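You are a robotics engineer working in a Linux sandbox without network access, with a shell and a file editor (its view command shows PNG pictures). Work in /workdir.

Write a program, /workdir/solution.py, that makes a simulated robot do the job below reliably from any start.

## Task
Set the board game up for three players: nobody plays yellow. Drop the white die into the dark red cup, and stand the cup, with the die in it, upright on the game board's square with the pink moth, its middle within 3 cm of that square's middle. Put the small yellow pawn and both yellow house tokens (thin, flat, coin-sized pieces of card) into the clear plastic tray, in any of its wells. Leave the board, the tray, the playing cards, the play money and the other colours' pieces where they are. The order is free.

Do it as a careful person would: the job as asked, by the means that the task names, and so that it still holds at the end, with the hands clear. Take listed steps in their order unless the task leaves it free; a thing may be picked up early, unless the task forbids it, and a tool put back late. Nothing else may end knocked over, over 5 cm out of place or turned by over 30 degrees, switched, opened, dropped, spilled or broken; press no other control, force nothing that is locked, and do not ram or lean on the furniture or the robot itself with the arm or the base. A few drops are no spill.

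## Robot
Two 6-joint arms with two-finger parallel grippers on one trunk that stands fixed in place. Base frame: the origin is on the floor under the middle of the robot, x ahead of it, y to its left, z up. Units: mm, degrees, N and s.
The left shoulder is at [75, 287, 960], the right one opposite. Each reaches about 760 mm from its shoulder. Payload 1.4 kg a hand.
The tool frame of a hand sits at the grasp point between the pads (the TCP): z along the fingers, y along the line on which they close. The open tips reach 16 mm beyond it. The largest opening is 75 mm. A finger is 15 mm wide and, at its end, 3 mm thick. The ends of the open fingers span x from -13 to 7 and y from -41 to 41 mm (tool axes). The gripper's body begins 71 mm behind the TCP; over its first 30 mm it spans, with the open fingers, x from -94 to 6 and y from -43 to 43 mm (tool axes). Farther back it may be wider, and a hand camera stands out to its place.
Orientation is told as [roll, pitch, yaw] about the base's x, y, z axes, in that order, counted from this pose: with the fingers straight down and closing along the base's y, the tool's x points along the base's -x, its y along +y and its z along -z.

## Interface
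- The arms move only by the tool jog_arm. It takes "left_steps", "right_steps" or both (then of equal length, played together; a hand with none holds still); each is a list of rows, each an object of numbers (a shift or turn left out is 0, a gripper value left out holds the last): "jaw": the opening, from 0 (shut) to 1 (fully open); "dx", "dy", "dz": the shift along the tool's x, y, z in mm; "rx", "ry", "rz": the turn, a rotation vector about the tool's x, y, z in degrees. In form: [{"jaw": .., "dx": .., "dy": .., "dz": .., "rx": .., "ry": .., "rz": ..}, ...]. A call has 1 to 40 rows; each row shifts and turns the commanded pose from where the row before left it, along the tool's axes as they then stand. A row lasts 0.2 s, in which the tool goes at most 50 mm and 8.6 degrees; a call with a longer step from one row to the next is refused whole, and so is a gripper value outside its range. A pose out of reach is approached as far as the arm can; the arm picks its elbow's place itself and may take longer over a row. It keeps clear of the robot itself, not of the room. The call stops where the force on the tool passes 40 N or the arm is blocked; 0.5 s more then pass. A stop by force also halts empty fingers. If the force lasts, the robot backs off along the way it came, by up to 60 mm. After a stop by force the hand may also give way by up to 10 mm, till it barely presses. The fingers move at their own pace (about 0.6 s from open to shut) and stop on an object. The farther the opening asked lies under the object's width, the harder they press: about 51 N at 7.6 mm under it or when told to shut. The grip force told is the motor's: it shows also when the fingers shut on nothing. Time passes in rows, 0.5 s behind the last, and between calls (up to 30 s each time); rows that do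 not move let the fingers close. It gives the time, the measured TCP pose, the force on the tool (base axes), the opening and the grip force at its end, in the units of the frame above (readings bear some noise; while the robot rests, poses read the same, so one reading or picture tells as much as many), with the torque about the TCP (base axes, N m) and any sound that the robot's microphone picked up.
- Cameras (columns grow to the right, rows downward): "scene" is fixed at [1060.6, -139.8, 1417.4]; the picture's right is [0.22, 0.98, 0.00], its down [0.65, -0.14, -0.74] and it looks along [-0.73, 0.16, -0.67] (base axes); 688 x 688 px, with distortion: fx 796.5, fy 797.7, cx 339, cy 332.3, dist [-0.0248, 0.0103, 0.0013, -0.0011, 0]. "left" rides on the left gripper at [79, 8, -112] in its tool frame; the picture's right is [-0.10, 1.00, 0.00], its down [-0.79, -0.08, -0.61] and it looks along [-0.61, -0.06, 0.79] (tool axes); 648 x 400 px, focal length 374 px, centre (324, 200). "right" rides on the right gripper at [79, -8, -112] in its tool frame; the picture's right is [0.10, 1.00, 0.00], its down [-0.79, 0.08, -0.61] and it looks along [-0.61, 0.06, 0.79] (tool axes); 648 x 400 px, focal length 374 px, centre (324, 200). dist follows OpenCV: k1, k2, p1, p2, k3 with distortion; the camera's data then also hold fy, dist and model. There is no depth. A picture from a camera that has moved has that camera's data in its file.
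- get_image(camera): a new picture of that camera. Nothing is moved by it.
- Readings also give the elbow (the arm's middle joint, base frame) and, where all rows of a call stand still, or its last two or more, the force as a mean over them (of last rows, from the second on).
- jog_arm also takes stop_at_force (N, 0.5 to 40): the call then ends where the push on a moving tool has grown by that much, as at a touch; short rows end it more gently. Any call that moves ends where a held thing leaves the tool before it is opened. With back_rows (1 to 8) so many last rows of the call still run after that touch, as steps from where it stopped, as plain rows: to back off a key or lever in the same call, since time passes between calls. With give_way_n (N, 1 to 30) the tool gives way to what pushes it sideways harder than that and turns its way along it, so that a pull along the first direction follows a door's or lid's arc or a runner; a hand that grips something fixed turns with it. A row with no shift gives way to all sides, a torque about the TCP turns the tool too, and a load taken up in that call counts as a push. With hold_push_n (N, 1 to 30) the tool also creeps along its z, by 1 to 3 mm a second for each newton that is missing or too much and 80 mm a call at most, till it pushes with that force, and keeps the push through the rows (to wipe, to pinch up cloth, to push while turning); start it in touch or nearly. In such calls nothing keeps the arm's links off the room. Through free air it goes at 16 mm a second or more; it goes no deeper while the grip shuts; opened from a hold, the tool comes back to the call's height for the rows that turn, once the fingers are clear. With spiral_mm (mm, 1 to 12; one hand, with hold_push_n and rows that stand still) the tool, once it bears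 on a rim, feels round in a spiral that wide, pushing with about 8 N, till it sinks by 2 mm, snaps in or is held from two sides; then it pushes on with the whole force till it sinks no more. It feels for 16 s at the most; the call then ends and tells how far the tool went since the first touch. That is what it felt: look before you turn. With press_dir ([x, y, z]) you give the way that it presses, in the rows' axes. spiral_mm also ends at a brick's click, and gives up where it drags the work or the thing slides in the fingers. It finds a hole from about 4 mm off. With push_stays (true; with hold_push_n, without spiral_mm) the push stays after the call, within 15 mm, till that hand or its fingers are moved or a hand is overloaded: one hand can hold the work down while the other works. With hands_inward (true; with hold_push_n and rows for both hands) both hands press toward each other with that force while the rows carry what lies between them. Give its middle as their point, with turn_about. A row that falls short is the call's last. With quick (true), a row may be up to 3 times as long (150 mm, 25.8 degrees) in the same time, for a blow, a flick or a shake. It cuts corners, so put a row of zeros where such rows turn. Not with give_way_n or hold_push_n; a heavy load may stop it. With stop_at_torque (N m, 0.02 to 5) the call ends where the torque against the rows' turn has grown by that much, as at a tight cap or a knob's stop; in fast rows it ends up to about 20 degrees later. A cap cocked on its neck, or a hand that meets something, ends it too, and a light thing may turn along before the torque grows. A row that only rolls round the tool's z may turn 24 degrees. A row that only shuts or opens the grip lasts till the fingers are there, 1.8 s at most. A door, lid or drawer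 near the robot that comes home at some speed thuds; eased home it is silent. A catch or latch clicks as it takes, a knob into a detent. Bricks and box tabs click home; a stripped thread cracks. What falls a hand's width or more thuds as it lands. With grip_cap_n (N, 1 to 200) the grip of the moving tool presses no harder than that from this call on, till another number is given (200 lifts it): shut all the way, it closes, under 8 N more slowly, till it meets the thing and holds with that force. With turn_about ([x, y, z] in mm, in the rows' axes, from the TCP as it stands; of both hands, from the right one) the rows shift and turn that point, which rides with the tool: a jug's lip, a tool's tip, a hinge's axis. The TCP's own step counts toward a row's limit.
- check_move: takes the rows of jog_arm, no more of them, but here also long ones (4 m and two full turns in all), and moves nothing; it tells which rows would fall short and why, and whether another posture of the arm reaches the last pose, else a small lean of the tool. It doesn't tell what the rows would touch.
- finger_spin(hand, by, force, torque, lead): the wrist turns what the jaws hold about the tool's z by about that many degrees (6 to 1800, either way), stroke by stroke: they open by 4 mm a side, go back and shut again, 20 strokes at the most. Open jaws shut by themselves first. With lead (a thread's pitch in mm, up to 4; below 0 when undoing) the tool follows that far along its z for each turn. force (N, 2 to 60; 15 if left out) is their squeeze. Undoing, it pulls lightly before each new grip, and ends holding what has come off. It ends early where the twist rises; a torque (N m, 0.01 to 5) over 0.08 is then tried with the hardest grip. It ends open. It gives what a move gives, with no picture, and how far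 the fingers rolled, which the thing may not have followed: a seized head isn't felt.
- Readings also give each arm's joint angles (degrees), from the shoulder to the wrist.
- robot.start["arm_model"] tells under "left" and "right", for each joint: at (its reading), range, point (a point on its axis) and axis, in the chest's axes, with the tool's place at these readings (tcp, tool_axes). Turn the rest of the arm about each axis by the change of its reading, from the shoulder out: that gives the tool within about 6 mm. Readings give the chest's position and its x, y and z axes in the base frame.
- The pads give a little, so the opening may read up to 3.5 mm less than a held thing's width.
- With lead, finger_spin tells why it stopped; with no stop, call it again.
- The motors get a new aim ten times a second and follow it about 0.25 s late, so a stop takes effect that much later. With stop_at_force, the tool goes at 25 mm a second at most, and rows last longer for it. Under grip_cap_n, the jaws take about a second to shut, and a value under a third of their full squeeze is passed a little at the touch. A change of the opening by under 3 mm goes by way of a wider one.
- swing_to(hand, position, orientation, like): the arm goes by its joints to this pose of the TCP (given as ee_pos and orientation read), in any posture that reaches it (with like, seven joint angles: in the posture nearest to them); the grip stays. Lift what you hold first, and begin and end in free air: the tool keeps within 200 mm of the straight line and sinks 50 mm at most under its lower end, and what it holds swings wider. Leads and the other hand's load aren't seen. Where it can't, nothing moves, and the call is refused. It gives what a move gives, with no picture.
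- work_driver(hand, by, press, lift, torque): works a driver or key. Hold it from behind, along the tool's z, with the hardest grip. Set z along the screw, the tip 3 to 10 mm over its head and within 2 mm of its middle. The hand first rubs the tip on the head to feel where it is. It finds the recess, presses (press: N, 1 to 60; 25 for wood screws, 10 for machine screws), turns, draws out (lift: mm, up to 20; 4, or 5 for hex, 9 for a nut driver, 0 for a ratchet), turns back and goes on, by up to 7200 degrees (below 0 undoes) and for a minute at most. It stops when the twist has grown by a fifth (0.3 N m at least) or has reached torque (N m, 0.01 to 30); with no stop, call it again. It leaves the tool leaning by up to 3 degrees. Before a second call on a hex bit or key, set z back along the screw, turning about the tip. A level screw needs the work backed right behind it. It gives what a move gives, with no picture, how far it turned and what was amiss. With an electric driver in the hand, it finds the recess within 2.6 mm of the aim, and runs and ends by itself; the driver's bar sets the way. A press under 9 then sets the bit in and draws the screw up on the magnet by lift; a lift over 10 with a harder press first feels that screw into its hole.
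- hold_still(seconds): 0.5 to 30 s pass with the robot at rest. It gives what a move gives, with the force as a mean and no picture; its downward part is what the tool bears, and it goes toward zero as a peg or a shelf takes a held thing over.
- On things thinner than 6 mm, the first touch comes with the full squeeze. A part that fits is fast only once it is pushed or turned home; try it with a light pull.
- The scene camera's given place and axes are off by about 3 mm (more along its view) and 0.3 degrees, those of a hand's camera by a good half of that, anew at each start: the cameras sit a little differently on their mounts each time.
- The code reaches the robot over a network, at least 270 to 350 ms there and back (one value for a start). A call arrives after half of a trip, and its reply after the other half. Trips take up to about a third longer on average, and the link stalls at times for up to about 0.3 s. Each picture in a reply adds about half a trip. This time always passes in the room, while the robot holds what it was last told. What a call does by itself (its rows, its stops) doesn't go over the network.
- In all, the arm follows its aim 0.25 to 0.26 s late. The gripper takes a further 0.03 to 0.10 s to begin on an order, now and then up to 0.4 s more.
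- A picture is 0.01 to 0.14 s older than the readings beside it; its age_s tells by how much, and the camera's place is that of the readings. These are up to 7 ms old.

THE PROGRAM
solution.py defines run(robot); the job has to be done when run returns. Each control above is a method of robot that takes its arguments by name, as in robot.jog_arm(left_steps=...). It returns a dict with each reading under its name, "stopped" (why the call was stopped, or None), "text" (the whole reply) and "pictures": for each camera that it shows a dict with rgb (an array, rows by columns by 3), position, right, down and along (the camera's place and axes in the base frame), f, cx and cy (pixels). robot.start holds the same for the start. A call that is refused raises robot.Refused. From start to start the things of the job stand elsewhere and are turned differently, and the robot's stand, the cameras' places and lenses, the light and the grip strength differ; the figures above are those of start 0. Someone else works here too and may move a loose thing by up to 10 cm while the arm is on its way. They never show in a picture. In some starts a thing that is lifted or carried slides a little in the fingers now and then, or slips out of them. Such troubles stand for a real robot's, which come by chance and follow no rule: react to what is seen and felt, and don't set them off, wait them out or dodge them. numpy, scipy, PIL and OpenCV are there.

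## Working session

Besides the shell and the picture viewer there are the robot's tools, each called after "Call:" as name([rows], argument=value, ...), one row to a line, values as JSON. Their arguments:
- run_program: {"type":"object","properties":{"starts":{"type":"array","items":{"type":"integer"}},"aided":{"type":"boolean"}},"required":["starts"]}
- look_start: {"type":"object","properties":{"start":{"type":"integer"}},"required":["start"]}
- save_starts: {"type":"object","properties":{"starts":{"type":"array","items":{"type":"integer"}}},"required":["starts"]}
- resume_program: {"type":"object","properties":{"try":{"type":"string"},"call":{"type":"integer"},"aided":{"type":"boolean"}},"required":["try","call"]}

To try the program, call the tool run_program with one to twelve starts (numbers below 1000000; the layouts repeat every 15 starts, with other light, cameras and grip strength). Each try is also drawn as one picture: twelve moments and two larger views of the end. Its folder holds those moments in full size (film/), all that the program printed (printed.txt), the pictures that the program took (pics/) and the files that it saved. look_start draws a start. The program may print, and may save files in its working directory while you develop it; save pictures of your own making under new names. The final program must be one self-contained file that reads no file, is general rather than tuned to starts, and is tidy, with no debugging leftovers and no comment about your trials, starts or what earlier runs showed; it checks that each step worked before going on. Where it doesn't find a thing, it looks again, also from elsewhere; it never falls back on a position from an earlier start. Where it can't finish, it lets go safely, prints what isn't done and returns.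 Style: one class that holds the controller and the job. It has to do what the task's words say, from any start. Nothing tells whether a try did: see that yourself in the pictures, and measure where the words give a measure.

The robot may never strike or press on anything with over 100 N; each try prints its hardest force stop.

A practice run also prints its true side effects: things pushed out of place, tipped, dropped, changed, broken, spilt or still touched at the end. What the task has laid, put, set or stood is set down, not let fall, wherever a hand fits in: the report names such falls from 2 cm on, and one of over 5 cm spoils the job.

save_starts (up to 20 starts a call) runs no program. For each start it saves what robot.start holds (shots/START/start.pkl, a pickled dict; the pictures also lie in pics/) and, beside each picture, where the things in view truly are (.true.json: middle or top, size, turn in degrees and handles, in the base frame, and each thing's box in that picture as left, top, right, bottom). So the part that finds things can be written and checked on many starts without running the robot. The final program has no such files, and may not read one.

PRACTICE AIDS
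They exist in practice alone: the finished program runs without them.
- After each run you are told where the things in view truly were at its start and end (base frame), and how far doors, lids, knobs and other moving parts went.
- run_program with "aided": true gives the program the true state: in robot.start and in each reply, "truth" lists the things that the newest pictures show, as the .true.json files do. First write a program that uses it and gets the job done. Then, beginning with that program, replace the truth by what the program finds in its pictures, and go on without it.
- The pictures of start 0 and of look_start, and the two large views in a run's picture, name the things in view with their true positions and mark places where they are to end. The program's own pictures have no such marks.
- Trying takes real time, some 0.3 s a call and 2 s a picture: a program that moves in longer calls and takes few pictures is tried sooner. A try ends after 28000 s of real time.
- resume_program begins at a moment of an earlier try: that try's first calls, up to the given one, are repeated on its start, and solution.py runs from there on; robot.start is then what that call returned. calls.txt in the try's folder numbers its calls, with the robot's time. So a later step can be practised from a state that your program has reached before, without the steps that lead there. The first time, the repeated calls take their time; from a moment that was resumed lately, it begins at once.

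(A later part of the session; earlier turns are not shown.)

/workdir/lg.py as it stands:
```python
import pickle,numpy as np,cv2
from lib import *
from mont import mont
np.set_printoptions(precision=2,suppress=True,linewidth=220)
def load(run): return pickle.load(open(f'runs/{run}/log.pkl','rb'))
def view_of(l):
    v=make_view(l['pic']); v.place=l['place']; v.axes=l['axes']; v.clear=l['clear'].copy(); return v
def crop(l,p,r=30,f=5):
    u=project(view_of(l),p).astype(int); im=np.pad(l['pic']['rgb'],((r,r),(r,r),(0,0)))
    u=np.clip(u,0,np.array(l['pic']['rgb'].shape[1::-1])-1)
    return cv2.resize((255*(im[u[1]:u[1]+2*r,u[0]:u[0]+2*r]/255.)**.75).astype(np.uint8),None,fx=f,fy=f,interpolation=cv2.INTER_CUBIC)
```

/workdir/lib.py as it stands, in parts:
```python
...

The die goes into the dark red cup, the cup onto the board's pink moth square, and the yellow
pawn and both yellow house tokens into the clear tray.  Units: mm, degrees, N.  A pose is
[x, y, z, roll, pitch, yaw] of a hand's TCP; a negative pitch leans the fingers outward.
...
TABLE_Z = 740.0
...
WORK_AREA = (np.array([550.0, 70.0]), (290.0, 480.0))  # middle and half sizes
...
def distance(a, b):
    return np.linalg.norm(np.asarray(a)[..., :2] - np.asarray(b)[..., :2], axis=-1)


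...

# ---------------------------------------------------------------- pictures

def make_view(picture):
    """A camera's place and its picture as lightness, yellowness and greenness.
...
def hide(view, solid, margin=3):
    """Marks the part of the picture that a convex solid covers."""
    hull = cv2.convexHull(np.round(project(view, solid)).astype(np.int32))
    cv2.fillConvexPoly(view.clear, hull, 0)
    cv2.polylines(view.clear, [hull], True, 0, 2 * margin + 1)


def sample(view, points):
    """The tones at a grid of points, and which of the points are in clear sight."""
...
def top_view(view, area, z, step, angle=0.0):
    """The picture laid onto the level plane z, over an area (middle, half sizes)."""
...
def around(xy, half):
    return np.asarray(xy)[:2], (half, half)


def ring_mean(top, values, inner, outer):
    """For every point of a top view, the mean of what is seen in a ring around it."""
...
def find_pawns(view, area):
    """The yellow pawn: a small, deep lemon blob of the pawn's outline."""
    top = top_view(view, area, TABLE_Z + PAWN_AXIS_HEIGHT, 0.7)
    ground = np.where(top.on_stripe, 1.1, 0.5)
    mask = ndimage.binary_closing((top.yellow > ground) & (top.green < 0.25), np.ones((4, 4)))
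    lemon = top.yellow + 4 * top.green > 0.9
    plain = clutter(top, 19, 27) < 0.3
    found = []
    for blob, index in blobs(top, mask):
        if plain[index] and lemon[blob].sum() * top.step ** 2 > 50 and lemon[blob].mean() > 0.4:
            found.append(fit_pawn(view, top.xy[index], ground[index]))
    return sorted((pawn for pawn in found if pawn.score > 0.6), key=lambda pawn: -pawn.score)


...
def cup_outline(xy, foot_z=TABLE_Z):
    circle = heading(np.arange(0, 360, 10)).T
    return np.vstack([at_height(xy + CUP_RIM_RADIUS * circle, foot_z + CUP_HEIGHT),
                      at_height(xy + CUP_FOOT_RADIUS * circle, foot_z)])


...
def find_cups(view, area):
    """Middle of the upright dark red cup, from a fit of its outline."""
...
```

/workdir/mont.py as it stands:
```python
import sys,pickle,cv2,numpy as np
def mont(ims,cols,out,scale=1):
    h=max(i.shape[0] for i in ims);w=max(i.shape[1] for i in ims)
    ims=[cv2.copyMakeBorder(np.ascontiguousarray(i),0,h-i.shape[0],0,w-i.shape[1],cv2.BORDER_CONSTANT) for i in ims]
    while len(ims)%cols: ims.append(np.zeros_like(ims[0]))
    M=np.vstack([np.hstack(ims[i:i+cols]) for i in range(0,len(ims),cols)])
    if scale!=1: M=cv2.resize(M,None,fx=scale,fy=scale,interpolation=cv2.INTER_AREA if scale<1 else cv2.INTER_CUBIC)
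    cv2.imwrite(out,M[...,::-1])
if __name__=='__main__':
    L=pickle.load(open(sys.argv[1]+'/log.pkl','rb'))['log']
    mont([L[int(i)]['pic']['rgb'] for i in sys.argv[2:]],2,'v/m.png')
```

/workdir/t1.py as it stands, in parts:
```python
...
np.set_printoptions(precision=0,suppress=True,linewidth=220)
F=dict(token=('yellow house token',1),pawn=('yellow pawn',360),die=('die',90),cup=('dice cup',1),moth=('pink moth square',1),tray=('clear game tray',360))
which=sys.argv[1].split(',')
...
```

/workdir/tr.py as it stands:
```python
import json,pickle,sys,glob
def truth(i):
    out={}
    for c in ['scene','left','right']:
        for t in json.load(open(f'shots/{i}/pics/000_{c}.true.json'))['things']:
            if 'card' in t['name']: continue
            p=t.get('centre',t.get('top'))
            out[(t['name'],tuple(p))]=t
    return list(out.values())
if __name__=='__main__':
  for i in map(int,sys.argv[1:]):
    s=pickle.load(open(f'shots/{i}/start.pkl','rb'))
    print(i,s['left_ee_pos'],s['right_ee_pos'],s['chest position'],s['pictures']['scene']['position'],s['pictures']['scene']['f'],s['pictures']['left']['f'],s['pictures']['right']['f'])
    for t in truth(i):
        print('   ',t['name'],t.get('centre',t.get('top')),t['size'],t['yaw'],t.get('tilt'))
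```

View /workdir/v/m.png

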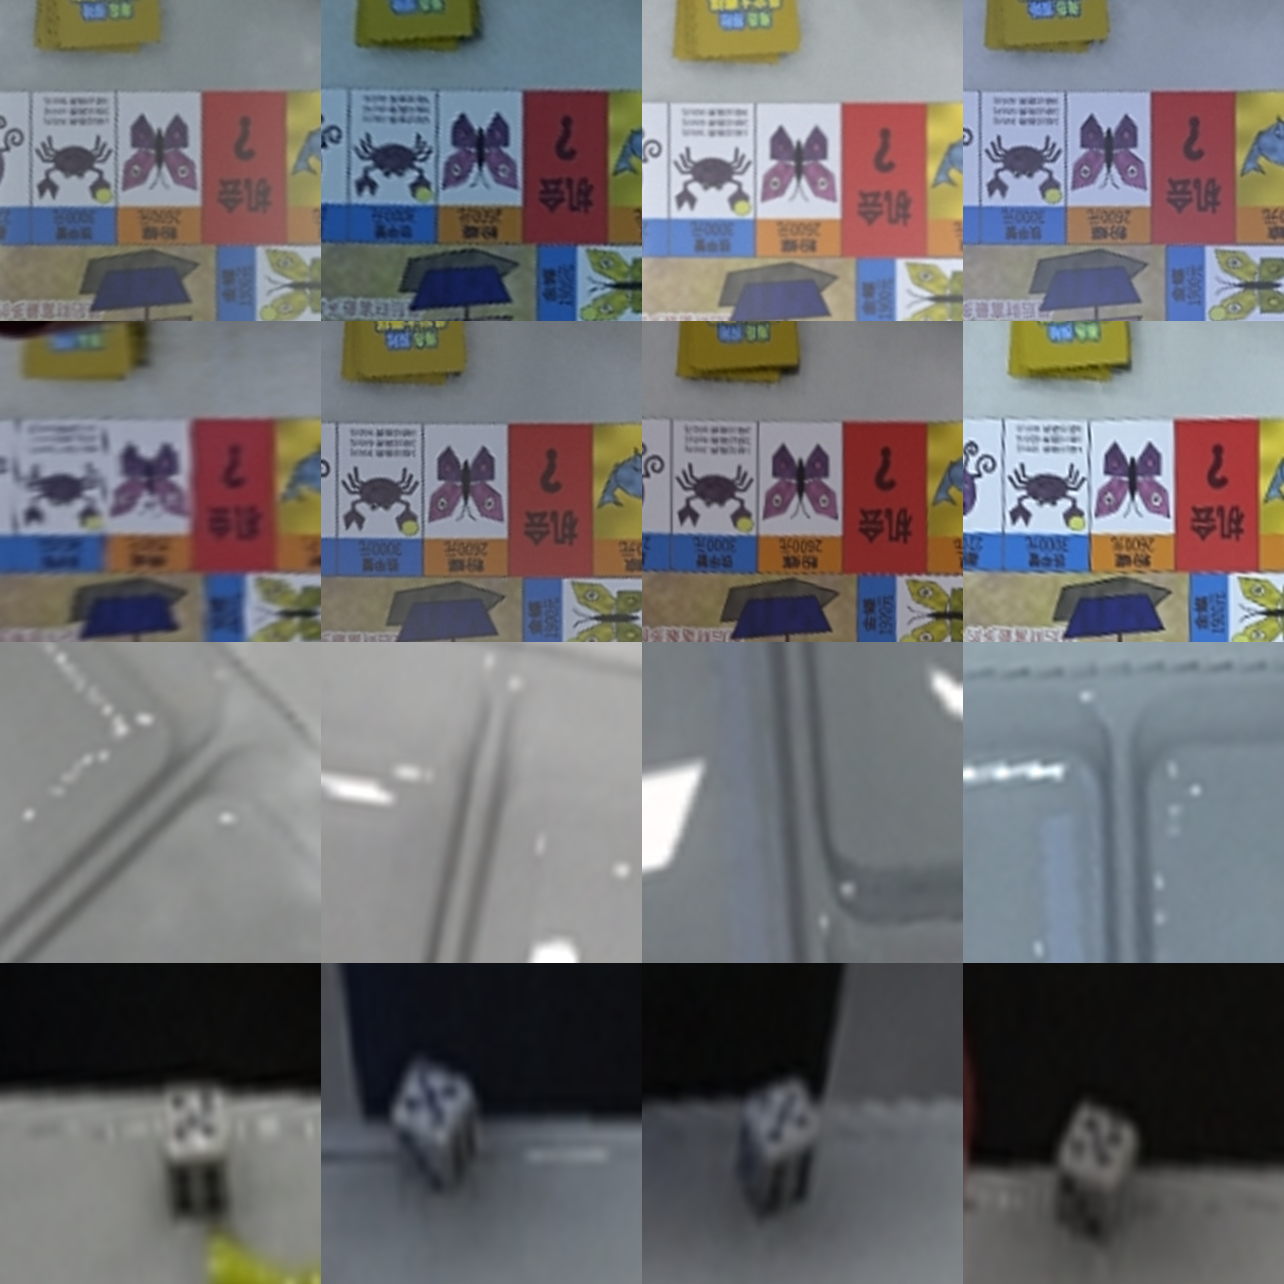

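```bash
cd /workdir && cat > data.py <<'E'
# all pictures with truth: (name, view, truth list, moth place, camera)
import glob,os,pickle,numpy as np
from lg import *
from tr import truth
NAMES=dict(token='yellow house token',pawn='yellow pawn',die='die',cup='dice cup',moth='pink moth square',tray='clear game tray')
def P(t): return np.array(t.get('centre',t.get('top')))
def tl(l): return l['truth']['things'] if isinstance(l['truth'],dict) else l['truth']
def items(src):
    if src.isdigit():
        s=pickle.load(open(f'shots/{src}/start.pkl','rb')); v=make_view(s['pictures']['scene']); T=truth(int(src))
        m=P([t for t in T if t['name']==NAMES['moth']][0]); v.stripe_x=m[0]+84.5
        yield f'{src}',v,T,m,'scene',WORK_AREA
    else:
        L=load(src); m=P([t for t in tl(L[0]) if t['name']==NAMES['moth']][0])
        for i,l in enumerate(L[:34]):
            v=view_of(l); v.stripe_x=m[0]+84.5
            yield f"{src.replace('_start','/')}#{i+1}{l['cam'][0]}",v,tl(l),m,l['cam'],WORK_AREA if l['cam']=='scene' else around(v.place+v.axes[:,2]*130,220)
RUNS=[os.path.basename(os.path.dirname(f)) for p in ('009','011','016') for f in sorted(glob.glob(f'runs/{p}*/log.pkl'))]
SHOTS=sorted(os.listdir('shots'),key=int)
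def pmap(f,srcs):
    from multiprocessing import Pool
    cv2.setNumThreads(1)
    return [x for r in Pool(2).map(f,srcs,1) for x in r]
E
cat > t7.py <<'E'
from data import *
def one(src):
    out=[]
    for name,v,T,m,cam,area in items(src):
        cup=[P(t) for t in T if t['name']=='dice cup']
        if cup and cup[0][2]<782: hide(v,cup_outline(cup[0][:2]))
        top=top_view(v,area,TABLE_Z+1,1.0)
        pink=(top.green<-0.11)&(top.yellow<0.0)&(top.light>-1.7)&top.seen
        red=(top.green<-0.42)&(top.yellow>0.1)&(top.yellow<-0.8*top.green)&(top.light-top.green/2>-0.6)&top.seen
        orange=(top.green<-0.25)&(top.yellow>-1.1*top.green)&top.seen
        R=ring_mean(top,red,26,48); O=ring_mean(top,orange,20,38); S=ring_mean(top,pink,0,20)
        ok=ndimage.minimum_filter(top.seen,41)
        d=distance(top.xy,m)
        sc=S*(R>0.06)*ok
        t=np.where(d<12,sc,0); i=np.unravel_index(t.argmax(),t.shape)
        f=np.where(d>30,sc,0); j=np.unravel_index(f.argmax(),f.shape)
        vis=ok[d<4].all() and (d<4).any()
        out.append((name,vis,t[i],R[i],O[i],f[j],R[j],O[j],top.xy[j]-m[:2]))
    return out
A=pmap(one,SHOTS+RUNS)
print('true lowest'); 
for a in sorted((a for a in A if a[1]),key=lambda a:a[2])[:8]: print(a[0],np.array(a[2:5]))
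print('O lowest',sorted(round(float(a[4]),2) for a in A if a[1])[:8],sum(a[1] for a in A))
print('false highest')
for a in sorted(A,key=lambda a:-a[5])[:10]: print(a[0],np.array(a[5:8]),a[8])
E
time OMP_NUM_THREADS=1 python t7.py; cat > t8.py <<'E'
from data import *
import lib
def one(src):
    out=[]
    for name,v,T,m,cam,area in items(src):
        cup=[P(t) for t in T if t['name']=='dice cup']
        F=find_cups(v,area)
        if cup and cup[0][2]<782:
            f=[f for f in F if distance(f.xy,cup[0])<25]
            vis=sample(v,cup_outline(cup[0][:2])[None,:36])[1].mean()
            if f: out.append(('hit',name,f[0].score,f[0].xy-cup[0][:2])); F=[]
            elif vis>0.7: out.append(('miss',name,vis))
        out+=[('false',name,f.score,f.xy) for f in F]
    return out
A=pmap(one,SHOTS+RUNS); H=[a for a in A if a[0]=='hit']
print(len(H),'lowest',[(a[1],round(float(a[2]),2)) for a in sorted(H,key=lambda a:a[2])[:14]],np.median([a[2] for a in H]))
print('miss',[a[1] for a in A if a[0]=='miss']); print('false',[(a[1],round(float(a[2]),2),str(a[3].round())) for a in A if a[0]=='false'])
E
time OMP_NUM_THREADS=1 python t8.py
```

```text
true lowest
009/3#9s [ 0.  0. -0.]
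011/21#10s [ 0.  0. -0.]
011/23#9s [ 0. -0.  0.]
016/25#13s [ 0.  0. -0.]
016/25#20s [ 0. -0. -0.]
016/25#27s [0. 0. 0.]
016/27#9s [0.13 0.06 0.13]
011/19#10s [0.2  0.06 0.22]
O lowest [-0.0, -0.0, 0.0, -0.0, -0.0, 0.0, 0.05, 0.12] 116
false highest
011/22#7r [0.66 0.47 0.  ] [37.47 19.77]
011/21#8r [0.48 0.3  0.  ] [24.72 17.02]
016/24#8s [0.45 0.15 0.06] [-11. -28.]
011/20#10r [0.44 0.19 0.1 ] [-28.27  10.76]
011/16#11r [0.39 0.25 0.01] [-26.43  14.73]
009/2#2l [0.35 0.42 0.  ] [-29.85   5.04]
011/21#1s [ 0.35  0.16 -0.  ] [-26. -15.]
53 [0.34 0.08 0.03] [-15. -26.]
009/3#6s [0.3  0.34 0.04] [-8. 29.]
009/3#2r [0.3  0.48 0.01] [-19.13  23.15]
265 lowest [('011/19#6r', 0.45), ('009/2#34r', 0.46), ('016/25#28s', 0.47), ('016/25#21s', 0.47), ('016/25#7s', 0.59), ('016/27#4r', 0.63), ('016/25#1s', 0.64), ('009/0#8r', 0.64), ('009/3#4r', 0.65), ('009/0#4r', 0.65), ('016/25#12r', 0.66), ('011/20#11r', 0.66), ('016/26#9r', 0.66), ('25', 0.66)] 0.8504887866589994
miss ['009/0#5r', '009/3#5r', '011/16#9r', '011/20#8r', '011/21#6r', '011/22#5r', '011/23#5r', '011/23#15s', '011/23#20s', '016/24#2l', '016/24#4l', '016/24#6r', '016/25#6r', '016/25#14s', '016/25#31s', '016/25#33s', '016/26#6r', '016/27#5r', '016/28#6r', '016/29#7r']
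false [('009/0#9s', 0.76, '[ 533. -222.]'), ('009/2#14s', 0.72, '[ 464. -224.]'), ('011/16#13s', 0.53, '[ 535. -224.]'), ('011/22#9s', 0.67, '[ 564. -163.]'), ('016/24#4l', 0.85, '[ 404. -114.]'), ('016/26#10s', 0.86, '[ 468. -173.]'), ('016/27#9s', 0.62, '[ 565. -203.]'), ('016/28#10s', 0.91, '[ 472. -175.]')]
real	1m26.326s
user	2m26.640s
sys	0m9.191s

real	1m2.163s
user	1m37.008s
sys	0m4.333s
```

```bash
cd /workdir && ls && wc -l src/*.py && cat build.sh && cat src/10_head.py
```

```text
__pycache__
a1.py
a2.py
a3.pkl
a3.py
a4.py
a5.py
a6.py
a7.py
a7b.py
a8.py
build.sh
cam.py
data.py
dev.py
exp1.py
exp2.py
exp3.py
lg.py
lib.py
mont.py
old
pics
runs
shots
sm.py
solution.py
src
src_dev.py
start0
t1.py
t2.py
t3.py
t4.py
t5.py
t6.py
t7.py
t8.py
tr.py
v
vw.py
  177 src/10_head.py
  392 src/20_vision.py
   46 src/30_kinds.py
  652 src/40_ctrl.py
 1267 total
cd /workdir; cat src/*.py > lib.py
if [ "$1" = final ]; then cp lib.py solution.py; else cat lib.py src_dev.py > solution.py; fi
"""Sets the board game up for three players.

The die goes into the dark red cup, the cup onto the board's pink moth square, and the yellow
pawn and both yellow house tokens into the clear tray.  Units: mm, degrees, N.  A pose is
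[x, y, z, roll, pitch, yaw] of a hand's TCP; a negative pitch leans the fingers outward.
"""
from collections import Counter
from contextlib import suppress
from functools import partial
from types import SimpleNamespace

import cv2
import numpy as np
from scipy import ndimage
from scipy.optimize import minimize
from scipy.spatial.transform import Rotation

# The robot.
HANDS = ("left", "right")
JOINTS = [0, 1, 3, 4, 5, 6]             # the readings' third joint does not exist
TOOL_DOWN = np.diag([-1.0, 1.0, -1.0])  # tool axes at zero roll, pitch and yaw
SHOULDERS = {"left": np.array([75.0, 287.0, 960.0]), "right": np.array([75.0, -287.0, 960.0])}
PARK = {"left": np.array([240.0, 300, 1000, 0, 0, 0]), "right": np.array([240.0, -300, 1000, 0, 0, 0])}
WRIST = (-44.0, 0.0, -240.0)            # the forearm's end in tool axes
CAMERA = (79.0, 0.0, -112.0)
REACH, WRIST_TURN = 505.0, 105.0        # from shoulder to wrist; yaw against the arm's direction
FULL_OPENING = 75.0
TIP = 16.0                              # the fingertips' reach beyond the TCP
# Sections through a finger: tool z, least and greatest tool x, thickness.
FINGER = np.array([[TIP, -6, 6, 3], [-25, -42, 9, 11], [-40, -62, 10, 19],
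                   [-48, -96, 10, 23], [-72, -96, 12, 24]])
HAND_PLAY = [0.2] * 3 + [1.0] * 3       # the part of a hand's error that changes with every move
SAG = 5.0                               # how far a rising hand stays under its command

# The table and the things.
TABLE_Z = 740.0
TRAVEL_Z, LOOK_Z, SEARCH_Z = 865.0, 885.0, 925.0
WORK_AREA = (np.array([550.0, 70.0]), (290.0, 480.0))  # middle and half sizes
TOKEN_RADIUS = 10.5
DIE_SIDE = 13.0
PAWN_AXIS_HEIGHT = 5.5
CUP_HEIGHT, CUP_FLOOR, CUP_RIM_RADIUS, CUP_FOOT_RADIUS = 75.0, 3.0, 31.5, 26.0
BOARD_CORNERS = [(x, y) for x in (-33, 400) for y in (-285, 120)]  # from the moth square's middle
TRAY_HEIGHT, TRAY_FLOOR, TRAY_HALF, TRAY_DIVIDER = 26.0, 3.5, (94, 132), -30
# The floors of the tray's wells in its own axes: middle and half sizes.
WELLS = [((0, 50), (82, 70)), ((46, -80), (36, 39)), ((-46, -80), (36, 39))]
DIE_FACES = [[(0, 0)], [(-1, -1), (1, 1)], [(-1, -1), (0, 0), (1, 1)],
             [(-1, -1), (-1, 1), (1, -1), (1, 1)],
             [(-1, -1), (-1, 1), (0, 0), (1, -1), (1, 1)],
             [(-1, -1), (-1, 0), (-1, 1), (1, -1), (1, 0), (1, 1)]]


class Setback(Exception):
    """A step did not work out; the job goes on from a fresh look."""


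# ---------------------------------------------------------------- geometry

def turn(vector):
    """The matrix of a rotation vector given in degrees."""
    return Rotation.from_rotvec(vector, degrees=True).as_matrix()


def heading(angle):
    return np.array([np.cos(np.radians(angle)), np.sin(np.radians(angle))])


def plane_turn(angle):
    """Columns: the x and y axes of a thing turned by this angle."""
    return np.column_stack([heading(angle), heading(angle + 90)])


def wrapped(angle, period=360):
    return (angle + period / 2) % period - period / 2


def at_height(xy, z):
    xy = np.asarray(xy, float)[..., :2]
    return np.concatenate([xy, np.full(xy.shape[:-1] + (1,), float(z))], -1)


def distance(a, b):
    return np.linalg.norm(np.asarray(a)[..., :2] - np.asarray(b)[..., :2], axis=-1)


def tool_axes(pose):
    return Rotation.from_euler("xyz", pose[..., 3:], degrees=True).as_matrix() @ TOOL_DOWN


def in_base(pose, points):
    """Points given in tool axes, at one pose or at each of many."""
    return np.atleast_2d(points) @ np.swapaxes(tool_axes(pose), -1, -2) + pose[..., None, :3]


def pose_with(tool_point, place, orientation):
    """The pose at which a point of the tool lies at a place."""
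    pose = np.r_[place, orientation].astype(float)
    return np.r_[pose[:3] - tool_axes(pose) @ tool_point, orientation]


def touching_pose(tool_point, xy, orientation):
    """The pose with a point of the tool over xy and the fingertips on the table."""
    pose = pose_with(tool_point, at_height(xy, 0), orientation)
    tips = in_base(pose, [(x, 0, TIP) for x in FINGER[0, 1:3]])
    return raised(pose, TABLE_Z - tips[:, 2].min())


def raised(pose, height):
    return pose + np.multiply.outer(height, [0, 0, 1, 0, 0, 0])


def at_least(pose, z):
    return raised(pose, np.maximum(z - pose[..., 2], 0))


def lookout(pose):
    """A high pose from which the hand's camera sees the surroundings of a low one."""
    axes = tool_axes(pose)
    back = axes[:, 2] * (LOOK_Z - pose[2]) / axes[2, 2] + 15 * axes[:, 0]
    return pose + np.r_[back, 0, 0, 0]


def disturbed(pose, error):
    """A pose after a turn (error[:3]) about its TCP and a shift (error[3:])."""
    axes = turn(error[:3]) @ tool_axes(pose) @ TOOL_DOWN
    roll, pitch, yaw = Rotation.from_matrix(axes).as_euler("xyz", degrees=True)
    return np.r_[pose[:3] + error[3:], roll, pitch, pose[5] + wrapped(yaw - pose[5])]


def pressing(hand, pose, depth):
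    """The command that makes a hand on the table push straight down.

    The soft arm yields mostly at its shoulder, so the command has to turn about that.
    """
    arm = pose[:3] - SHOULDERS[hand]
    swing = np.cross((0, 0, 1), arm) * depth / (arm[:2] @ arm[:2])
    return disturbed(pose, np.r_[np.degrees(swing), np.cross(swing, arm)])


def strain(hand, poses):
    """How hard poses are for an arm: over 1 where it cannot reach them from above."""
    arm = in_base(at_least(poses, TRAVEL_Z), WRIST)[..., 0, :] - SHOULDERS[hand]
    twist = poses[..., 5] - np.degrees(np.arctan2(arm[..., 1], arm[..., 0]))
    return np.maximum(np.linalg.norm(arm, axis=-1) / REACH, np.abs(twist) / WRIST_TURN)


def joint_axes(model, angles):
    """The directions of an arm's joint axes at the given joint angles."""
    rotation, axes = np.eye(3), []
    for joint in JOINTS:
        axes.append(rotation @ model["axis"][joint])
        rotation = turn(axes[-1] * (angles[joint] - model["at"][joint])) @ rotation
    return np.array(axes)


def hand_solids(opening):
    """The gripper as convex solids, each given by its corners in tool axes."""
    def section(row, side):
        z, x0, x1, thickness = row
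        return [(x, side * (opening / 2 + y), z) for x in (x0, x1) for y in (0, thickness)]

    solids = [np.array(section(a, side) + section(b, side))
              for side in (-1, 1) for a, b in zip(FINGER, FINGER[1:])]
    body = [(x, y, z) for x in (-96, 10) for y in (-45, 45) for z in (-62, -85)]
    return solids + [np.array(body, float)]


def hand_points(opening):
    """Points all over the outside of the fingers, the gripper's body and the camera."""
    points = []
    for z in (16, 10, 4, -2, -8, -14, -20, -28, -36, -48, -60):
        x0, x1, thickness = (np.interp(-z, -FINGER[:, 0], column) for column in FINGER.T[1:])
        points += [(x, side * (opening / 2 + y), z) for side in (-1, 1) for y in (0, thickness)
                   for x in np.linspace(x0, x1, int((x1 - x0) / 20) + 2)]
    points += [(x, y, -62) for x in np.linspace(-96, 10, 5) for y in (-45, -15, 15, 45)]
    points += [(x, y, -92) for x in (50, 78, 105) for y in (-32, 0, 32)]
    return np.array(points)
```

```bash
cd /workdir && cat src/20_vision.py
```

```text
# ---------------------------------------------------------------- pictures

def make_view(picture):
    """A camera's place and its picture as lightness, yellowness and greenness.

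    The three tones are logarithmic and counted from the table's grey, so that they
    depend little on the light and on the camera.
    """
    u, _, v = np.linalg.svd(np.array([picture[k] for k in ("right", "down", "along")]).T)
    red, green, blue = np.moveaxis(np.log(picture["rgb"].astype(np.float32) + 4), -1, 0)
    light = (red + green) / 2
    tone = np.dstack([light, light - blue, green - red])
    grey = tone[(np.abs(tone[..., 1]) < 0.35) & (np.abs(tone[..., 2]) < 0.2)]
    if len(grey):
        tone -= np.median(grey[grey[:, 0] >= np.percentile(grey[:, 0], 88) - 0.4], 0)
    lens = np.array([[picture["f"], 0, picture["cx"]],
                     [0, picture.get("fy", picture["f"]), picture["cy"]], [0, 0, 1]])
    return SimpleNamespace(place=np.array(picture["position"], float), axes=u @ v, lens=lens,
                           dist=np.array(picture.get("dist", np.zeros(5)), float),
                           tone=tone, clear=np.ones(light.shape, np.uint8), stripe_x=-np.inf)


def moved(view, pivot, error):
    """The view after a turn (error[:3]) about a pivot and a shift (error[3:])."""
    rotation = turn(error[:3])
    place = pivot + rotation @ (view.place - pivot) + error[3:]
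    return SimpleNamespace(**{**vars(view), "axes": rotation @ view.axes, "place": place})


def project(view, points):
    """Pixels of points; those far outside the field of view land outside the picture."""
    q = (np.asarray(points, float) - view.place) @ view.axes
    x, y = np.moveaxis(np.clip(q[..., :2] / np.maximum(q[..., 2:], 1), -2, 2), -1, 0)
    k1, k2, p1, p2, k3 = view.dist
    r2 = np.minimum(x * x + y * y, 1.5)
    gain = 1 + r2 * (k1 + r2 * (k2 + r2 * k3))
    bent = np.stack([x * gain + 2 * p1 * x * y + p2 * (r2 + 2 * x * x),
                     y * gain + p1 * (r2 + 2 * y * y) + 2 * p2 * x * y], -1)
    return bent * np.diag(view.lens)[:2] + view.lens[:2, 2]


def hide(view, solid, margin=3):
    """Marks the part of the picture that a convex solid covers."""
    hull = cv2.convexHull(np.round(project(view, solid)).astype(np.int32))
    cv2.fillConvexPoly(view.clear, hull, 0)
    cv2.polylines(view.clear, [hull], True, 0, 2 * margin + 1)


def sample(view, points):
    """The tones at a grid of points, and which of the points are in clear sight."""
    pixels = project(view, points).astype(np.float32)
    steep = distance(points, view.place) < 1.7 * (view.place[2] - points[..., 2])
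    seen = steep & (cv2.remap(view.clear, pixels, None, cv2.INTER_NEAREST) > 0)
    tone = cv2.remap(view.tone, pixels, None, cv2.INTER_LINEAR, borderMode=cv2.BORDER_REPLICATE)
    return tone, seen


def top_view(view, area, z, step, angle=0.0):
    """The picture laid onto the level plane z, over an area (middle, half sizes)."""
    middle, half = area
    spans = [np.arange(-round(h / step), round(h / step) + 1) * step for h in half]
    local = np.stack(np.meshgrid(*spans, indexing="ij"), -1)
    xy = np.asarray(middle)[:2] + local @ plane_turn(angle).T
    tone, seen = sample(view, at_height(xy, z))
    return SimpleNamespace(xy=xy, local=local, seen=seen, step=step, light=tone[..., 0], yellow=tone[..., 1],
                           green=tone[..., 2], on_stripe=xy[..., 0] > view.stripe_x - 5)


def around(xy, half):
    return np.asarray(xy)[:2], (half, half)


def ring_mean(top, values, inner, outer):
    """For every point of a top view, the mean of what is seen in a ring around it."""
    n = int(np.ceil(outer / top.step))
    radius = np.hypot(*np.mgrid[-n:n + 1, -n:n + 1]) * top.step
    ring = np.clip((outer - radius) / top.step + 0.5, 0, 1)
    if inner:
        ring *= np.clip((radius - inner) / top.step + 0.5, 0, 1)
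    ring = (ring / ring.sum()).astype(np.float32)
    seen = top.seen.astype(np.float32)
    share = cv2.filter2D(seen, -1, ring, borderType=cv2.BORDER_CONSTANT)
    total = cv2.filter2D(seen * values.astype(np.float32), -1, ring, borderType=cv2.BORDER_CONSTANT)
    return total / np.maximum(share, 0.05)


def peaks(score, least, spacing):
    """Indices of the local maxima above a least score, the best first."""
    size = 2 * int(spacing) + 1
    found = np.argwhere((score > least) & (score >= ndimage.maximum_filter(score, size)))
    return sorted(map(tuple, found), key=lambda index: -score[index])


def printed(top):
    """Where the colour is neither the table's grey nor that of its yellow stripe."""
    off_colour = np.abs(top.green + 0.125 * np.maximum(top.yellow, 0)) > 0.11
    return off_colour | (top.yellow > 1.25) | (top.yellow < -0.45)


def clutter(top, inner, outer):
    """For every point of a top view, how much of a ring around it is not bare table."""
    return ring_mean(top, printed(top) | (top.yellow > 0.4) & ~top.on_stripe, inner, outer)


def blobs(top, mask):
    """Yields the connected parts of a mask that are wholly in sight: pixels and middle index."""
    count, labels, stats, middles = cv2.connectedComponentsWithStats(mask.astype(np.uint8))
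    cut = set(labels[~ndimage.minimum_filter(top.seen, 5, mode="constant")])
    for label in set(range(1, count)) - cut:
        if 15 < stats[label, cv2.CC_STAT_AREA] * top.step ** 2 < 600:
            yield labels == label, tuple(np.round(middles[label][::-1]).astype(int))


def find_tokens(view, area):
    """Middles of the yellow house tokens: a green roof in a yellow disc with an orange ring."""
    top = top_view(view, area, TABLE_Z + 1, 1.0)
    roof = ring_mean(top, top.green, 0, 4.5) - ring_mean(top, top.green, 7, 9.5)
    yellow = ring_mean(top, (top.yellow > 0.15) & (np.abs(top.green) < 0.27), 6, 9.5)
    plain = clutter(top, 14, 22) < 0.3
    whole = ndimage.minimum_filter(top.seen, 15)
    found = []
    for index in peaks(roof * (yellow > 0.8) * plain * whole, 0.09, 12)[:8]:
        near = top_view(view, around(top.xy[index], 22), TABLE_Z + 1, 0.4)
        rim = ring_mean(near, near.yellow, 5.5, 10.5) - ring_mean(near, near.yellow, 10.5, 13)
        ring = (ring_mean(near, near.green, 6, 7.5) + ring_mean(near, near.green, 9.5, 11)) / 2 \
            - ring_mean(near, near.green, 7.8, 9.2)
        score = np.where(np.hypot(*near.local.T).T < 5, np.maximum(rim, 0) + 3 * ring, -1)
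        best = np.unravel_index(score.argmax(), score.shape)
        radius = distance(near.xy, near.xy[best])
        house_is_pale = np.median(near.yellow[radius < 4]) < np.median(near.yellow[np.abs(radius - 6.5) < 1])
        if score[best] + roof[index] > 0.35 and house_is_pale:
            found.append(SimpleNamespace(xy=near.xy[best], yaw=0.0, score=score[best] + roof[index]))
    return sorted(found, key=lambda token: -token.score)


def find_upended_tokens(view, area):
    """Yellowish slivers on the bare grey table, as a token shows that stands on its edge."""
    top = top_view(view, area, TABLE_Z + TOKEN_RADIUS, 0.7)
    plain = (clutter(top, 22, 30) < 0.15) & (ring_mean(top, top.on_stripe, 0, 20) < 0.01)
    return [SimpleNamespace(xy=top.xy[blob].mean(0), yaw=0.0, score=1.0)
            for blob, index in blobs(top, ndimage.binary_closing(top.yellow > 0.22, np.ones((3, 3))))
            if plain[index] and 14 < np.hypot(*np.ptp(top.xy[blob], axis=0)) < 50]


def find_pawns(view, area):
    """The yellow pawn: a small, deep lemon blob of the pawn's outline."""
    top = top_view(view, area, TABLE_Z + PAWN_AXIS_HEIGHT, 0.7)
    ground = np.where(top.on_stripe, 1.1, 0.5)
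    mask = ndimage.binary_closing((top.yellow > ground) & (top.green < 0.25), np.ones((4, 4)))
    lemon = top.yellow + 4 * top.green > 0.9
    plain = clutter(top, 19, 27) < 0.3
    found = []
    for blob, index in blobs(top, mask):
        if plain[index] and lemon[blob].sum() * top.step ** 2 > 50 and lemon[blob].mean() > 0.4:
            found.append(fit_pawn(view, top.xy[index], ground[index]))
    return sorted((pawn for pawn in found if pawn.score > 0.6), key=lambda pawn: -pawn.score)


def pawn_solids(xy, yaw):
    """The lying pawn's cone and head; the yaw points from its foot to its head."""
    ring = heading(np.arange(0, 360, 30)).T
    cone = [(along, *(radius * point)) for along, radius in ((-13, 6.2), (5, 2)) for point in ring]
    head = [(9.3 + 3.7 * np.sin(arc), *(3.7 * np.cos(arc) * point))
            for arc in np.linspace(-1.4, 1.4, 5) for point in ring]
    lying = turn([0, 0, yaw]) @ turn([0, 6, 0])
    return [np.array(part) @ lying.T + at_height(xy, TABLE_Z + 4.8) for part in (cone, head)]


def fit_pawn(view, xy, ground):
    """Fits the pawn's outline to the yellow around a point; the score is their overlap."""
    step, z = 0.4, TABLE_Z + PAWN_AXIS_HEIGHT
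    top = top_view(view, around(xy, 22), z, step)
    yellow = ndimage.grey_closing(np.clip((top.yellow - ground) / 0.6 + 0.5, 0, 1), 7)

    def overlap(guess):
        drawn = np.zeros(yellow.shape, np.uint8)
        for solid in pawn_solids(guess[:2], guess[2]):
            rays = solid - view.place
            shadow = view.place[:2] + rays[:, :2] * (z - view.place[2]) / rays[:, 2:]
            corners = np.round((shadow - top.xy[0, 0])[:, ::-1] / step * 16).astype(np.int32)
            cv2.fillConvexPoly(drawn, cv2.convexHull(corners), 1, shift=4)
        shared = yellow[drawn > 0].sum()
        return shared / (drawn.sum() + yellow[radius < 17].sum() - shared)

    radius = distance(top.xy, xy)
    start = max((np.r_[xy + 2.5 * heading(yaw), yaw] for yaw in range(0, 360, 15)), key=overlap)
    best = minimize(lambda guess: -overlap(guess), start, method="Nelder-Mead", options={
        "initial_simplex": start + np.vstack([np.zeros(3), np.diag([1.5, 1.5, 8])]), "xatol": 0.2, "fatol": 0.002})
    return SimpleNamespace(xy=best.x[:2], yaw=best.x[2], score=-best.fun)


def find_dice(view, area):
    """Middle and turn of the die: a small cluster of dark pips on white, on plain ground."""
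    top = top_view(view, area, TABLE_Z + DIE_SIDE / 2, 0.7)
    lightness = np.minimum(top.light, cv2.medianBlur(top.light, 5) + 0.2)
    disc = cv2.getStructuringElement(cv2.MORPH_ELLIPSE, (9, 9))
    closed = cv2.morphologyEx(lightness, cv2.MORPH_CLOSE, disc)
    pips = np.clip(closed - lightness - 0.05, 0, 0.5) * (closed > -1.6)
    cluster = ring_mean(top, pips, 0, 8) - 3 * ring_mean(top, pips, 14, 28)
    white = ring_mean(top, (top.yellow > 0.35) | (np.abs(top.green) > 0.15), 0, 7) < 0.35
    plain = clutter(top, 14, 28) < 0.4
    whole = ndimage.minimum_filter(top.seen, 19)
    likely = peaks(cluster * white * plain * whole, 0.012, 14)[:8]
    found = [fit_die(view, top.xy[index], 6, TABLE_Z + DIE_SIDE) for index in likely]
    return sorted((die for die in found if die.score > 0.62 and die.depth > 0.3), key=lambda die: -die.score)


def fit_die(view, xy, reach, z):
    """Matches each face of a die, at each turn, around a point; depth is how dark the pips are."""
    step = 0.4
    local = np.moveaxis(np.mgrid[-15:16, -15:16], 0, -1) * step
    inside = np.hypot(*local.T) < 6.0
    slopes = np.linalg.qr(np.column_stack([np.ones(inside.sum()), local[inside]]))[0]
    blur = 0.6 * np.linalg.norm(at_height(xy, z) - view.place) / view.lens[0, 0] / step
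    faces = [(face, yaw) for face in DIE_FACES for yaw in range(0, 180 if len(face) in (2, 3, 6) else 90, 5)]
    patterns = []
    for face, yaw in faces:
        spots = 3.1 * np.array(face) @ plane_turn(yaw).T
        white = distance(local[:, :, None], spots).min(-1) > (2.2 if len(face) == 1 else 1.25)
        patterns.append(cv2.GaussianBlur(white.astype(np.float32), (0, 0), blur)[inside])
    top = top_view(view, around(xy, reach + 6), z, step)
    windows = np.lib.stride_tricks.sliding_window_view(np.exp(top.light), inside.shape)[..., inside]
    windows = windows / windows.mean(-1, keepdims=True)
    windows, patterns = (rows - rows @ slopes @ slopes.T for rows in (windows, np.array(patterns)))
    sizes = np.linalg.norm(patterns, axis=1)
    along = windows @ patterns.T / sizes
    handicap = [0.25 if len(face) == 1 else 0.1 if len(face) < 4 else 0 for face, _ in faces]
    scores = along / (np.linalg.norm(windows, axis=-1, keepdims=True) + 1e-3) - handicap
    row, column, which = np.unravel_index(scores.argmax(), scores.shape)
    return SimpleNamespace(xy=top.xy[row + 15, column + 15], yaw=float(faces[which][1]),
                           score=scores.max(), depth=along[row, column, which] / sizes[which])


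def cup_outline(xy, foot_z=TABLE_Z):
    circle = heading(np.arange(0, 360, 10)).T
    return np.vstack([at_height(xy + CUP_RIM_RADIUS * circle, foot_z + CUP_HEIGHT),
                      at_height(xy + CUP_FOOT_RADIUS * circle, foot_z)])


def dark_red(light, yellow, green):
    return (light - green / 2 < -0.6) & (green < -0.2) & (yellow > -0.1)


def find_cups(view, area):
    """Middle of the upright dark red cup, from a fit of its outline."""
    top = top_view(view, area, TABLE_Z + CUP_HEIGHT / 2, 2.0)
    filled = ring_mean(top, dark_red(top.light, top.yellow, top.green), 0, 34) * top.seen
    index = np.unravel_index(filled.argmax(), filled.shape)
    if filled[index] < 0.5:
        return []
    red = dark_red(*np.moveaxis(view.tone, -1, 0)) | (view.tone[..., 0] < -2.1) & (view.tone[..., 2] < -0.1)
    votes = (ndimage.binary_closing(red, np.ones((5, 5))) - 0.5) * view.clear

    def covered(xy):
        drawn = np.zeros(votes.shape, np.uint8)
        corners = np.round(project(view, cup_outline(xy)) * 16).astype(np.int32)
        return cv2.fillConvexPoly(drawn, cv2.convexHull(corners), 1, shift=4) > 0

    start = top.xy[index]
    xy = minimize(lambda xy: -votes[covered(xy)].sum(), start, method="Nelder-Mead",
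                  options={"initial_simplex": start + [[0, 0], [6, 0], [0, 6]], "xatol": 0.1, "fatol": 5}).x
    inside = covered(xy) & (view.clear > 0)
    rim_seen = sample(view, cup_outline(xy)[None, :36])[1].mean()
    score = 2 * votes[inside].mean() if inside.any() else 0
    return [SimpleNamespace(xy=xy, yaw=0.0, score=score)] if score > 0.45 and rim_seen > 0.6 else []


def shows_die_in_cup(view, xy):
    """Whether the cup's red walls enclose a small patch that is paler than the cup's floor."""
    top = top_view(view, around(xy, 75), TABLE_Z + CUP_FLOOR + DIE_SIDE, 0.7)
    red = ndimage.binary_closing(dark_red(top.light, top.yellow, top.green) & top.seen, np.ones((3, 3)))
    enclosed = ndimage.binary_fill_holes(red | ~top.seen & ndimage.maximum_filter(red, 31)) & top.seen & ~red
    disc = cv2.getStructuringElement(cv2.MORPH_ELLIPSE, (29, 29))
    pale = ndimage.binary_closing(cv2.morphologyEx(top.light, cv2.MORPH_TOPHAT, disc) > 0.3, np.ones((5, 5)))
    return ndimage.binary_erosion(enclosed & pale, np.ones((9, 9))).any()


def find_moths(view, area):
    """Middle of the pink moth's square: the largest pink figure, beside a red square."""
    top = top_view(view, area, TABLE_Z + 1, 1.0)
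    pink = (top.green < -0.16) & (top.yellow < -0.02) & (top.light > -1.7) & top.seen
    red = (top.green < -0.6) & (top.yellow > 0.1) & (top.light - top.green / 2 > -0.6) & top.seen
    beside_red = ring_mean(top, red, 26, 48) > 0.06
    score = ring_mean(top, pink, 0, 20) * beside_red * top.seen
    index = np.unravel_index(score.argmax(), score.shape)
    if score[index] < 0.35 or not top.seen[distance(top.xy, top.xy[index]) < 26].all():
        return []
    xy = top.xy[pink & (distance(top.xy, top.xy[index]) < 24)].mean(0)
    return [SimpleNamespace(xy=xy, yaw=0.0, score=score[index])]


def board_marks(view, moth):
    """Places and descriptions of the distinct spots on and around the board."""
    top = top_view(view, around(moth + np.mean(BOARD_CORNERS, 0), 300), TABLE_Z + 1, 1.0)
    grey = np.clip(200 + 80 * top.light, 0, 255).astype(np.uint8)
    points, looks = cv2.SIFT_create().detectAndCompute(grey, ndimage.minimum_filter(top.seen, 9).astype(np.uint8))
    places = np.array([top.xy[0, 0] + point.pt[::-1] for point in points]).reshape(-1, 2)
    return SimpleNamespace(moth=moth, places=places, looks=looks)


def follow_moth(view, before):
    """Where the moth's square is while it is covered, from how the board's print has moved."""
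    now = board_marks(view, before.moth)
    if min(len(now.places), len(before.places)) < 15:
        return []
    offsets = before.places - before.moth
    on_board = ((offsets > np.min(BOARD_CORNERS, 0)) & (offsets < np.max(BOARD_CORNERS, 0))).all(1)
    pairs = [first for first, second in cv2.BFMatcher().knnMatch(before.looks, now.looks, k=2)
             if first.distance < 0.75 * second.distance and on_board[first.queryIdx]]
    if len(pairs) < 15:
        return []
    motion, agree = cv2.estimateAffinePartial2D(offsets[[pair.queryIdx for pair in pairs]],
                                                now.places[[pair.trainIdx for pair in pairs]])
    return [SimpleNamespace(xy=motion[:, 2], yaw=0.0, score=1.0)] if agree.sum() >= 15 else []


def find_trays(view, area):
    """Middle and turn of the clear tray, from the faint lines of its rim and dividers."""
    rough = fit_tray(view, area, 3.0, np.arange(0, 180, 3.0))
    tray = fit_tray(view, around(rough.xy, 170), 1.5, rough.yaw + np.arange(-3, 3.5, 1.0))
    return [tray] if tray.score > 0.5 else []


def fit_tray(view, area, step, yaws):
    fine = 0.75
    top = top_view(view, area, TABLE_Z + TRAY_HEIGHT, fine)
    usable = ndimage.minimum_filter(top.seen & ~printed(top) & (top.light > -0.8), 3)
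    smooth = cv2.GaussianBlur(top.light, (0, 0), 0.8)
    along_x, along_y = cv2.Sobel(smooth, -1, 0, 1) / 8, cv2.Sobel(smooth, -1, 1, 0) / 8
    weight = usable / (along_x ** 2 + along_y ** 2 + 0.006 ** 2)
    grain = np.dstack([(along_x ** 2 - along_y ** 2) * weight, 2 * along_x * along_y * weight])
    skip = round(step / fine)
    grain = cv2.GaussianBlur(grain, (0, 0), 0.75 * skip)[::skip, ::skip]
    pivot = (np.array(grain.shape[1::-1]) - 1) / 2
    size = int(np.hypot(*grain.shape[:2]))
    wide, long, divider, corners, thick = (round(length / step) for length in (*TRAY_HALF, TRAY_DIVIDER, 14, 4))

    def line(values, box, rows, columns):
        mean = np.clip(cv2.blur(values, box[::-1], borderType=cv2.BORDER_CONSTANT), 0.02, None)
        return np.roll(np.sqrt(mean), (-rows, -columns), (0, 1))

    best = SimpleNamespace(score=0.0)
    for yaw in yaws:
        warp = cv2.getRotationMatrix2D(tuple(pivot), -yaw, 1)
        warp[:, 2] += size / 2 - pivot
        across = cv2.warpAffine(grain @ heading(2 * yaw).astype(np.float32), warp, (size, size))
        rim = sum(line(across, (1, 2 * long - corners), side * wide, 0)
                  + line(-across, (2 * wide - corners, 1), 0, side * long) for side in (-1, 1))
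        for side, flip in ((1, 0), (-1, 180)):
            score = (rim + line(-across, (2 * wide - corners, thick), 0, side * divider)
                     + line(across, (thick, long + divider - corners), 0, side * (divider - long) // 2)) / 6
            row, column = np.unravel_index(score.argmax(), score.shape)
            if score[row, column] > best.score:
                offset = cv2.invertAffineTransform(warp) @ [column, row, 1]
                best = SimpleNamespace(xy=top.xy[0, 0] + offset[::-1] * step, yaw=yaw + flip,
                                       score=score[row, column])
    return best


def find_border(view, kind):
    """Two points on the table's near edge or on that of its yellow stripe, or None."""
    (x, y), (depth, width) = WORK_AREA
    grid = np.stack(np.meshgrid(np.arange(x - depth, x + depth, 0.5),
                                np.arange(y - width, y + width, 2.0), indexing="ij"), -1)
    tone, seen = sample(view, at_height(grid, TABLE_Z))
    top = SimpleNamespace(light=tone[..., 0], yellow=tone[..., 1], green=tone[..., 2])
    values = top.yellow if kind == "stripe" else np.minimum(top.light, 0)
    values, plain, seen = (cv2.blur(image.astype(np.float32), (4, 1))[:, ::4]
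                           for image in (values, ~printed(top), seen))
    rise = ndimage.gaussian_filter1d(values, 2.5, axis=0, order=1)
    mean = ndimage.uniform_filter1d(values, 20, axis=0)
    before, after = np.roll(mean, 18, 0), np.roll(mean, -18, 0)
    if kind == "stripe":
        likely = (np.abs(before) < 0.3) & (np.abs(after - 0.8) < 0.35)
    else:
        likely = (after > -0.55) & (after - before > 0.35)
    likely &= (ndimage.minimum_filter1d(seen, 25, axis=0) > 0.99) & (np.roll(plain, -12, 0) > 0.5)
    rise = np.where(likely, rise, 0)
    rows = rise.argmax(0)
    points = grid[:, ::4][rows, np.arange(len(rows))][rise.max(0) > 0.015]
    if len(points) < 8:
        return None
    pairs = [(a, b) for a in points[::2] for b in points[1::3] if b[1] - a[1] > 40]
    fits = [np.abs(points[:, 0] - a[0] - (points[:, 1] - a[1]) * (b[0] - a[0]) / (b[1] - a[1])) < 1.2
            for a, b in pairs if abs(b[0] - a[0]) < 0.4 * (b[1] - a[1])]
    points = points[max(fits, key=np.sum)] if fits else points[:0]
    if len(points) < 8:
        return None
    ends = points[:, 1].mean() + points[:, 1].std() * np.array([-1, 1])
    return np.column_stack([np.polyval(np.polyfit(points[:, 1], points[:, 0], 1), ends), ends])
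```

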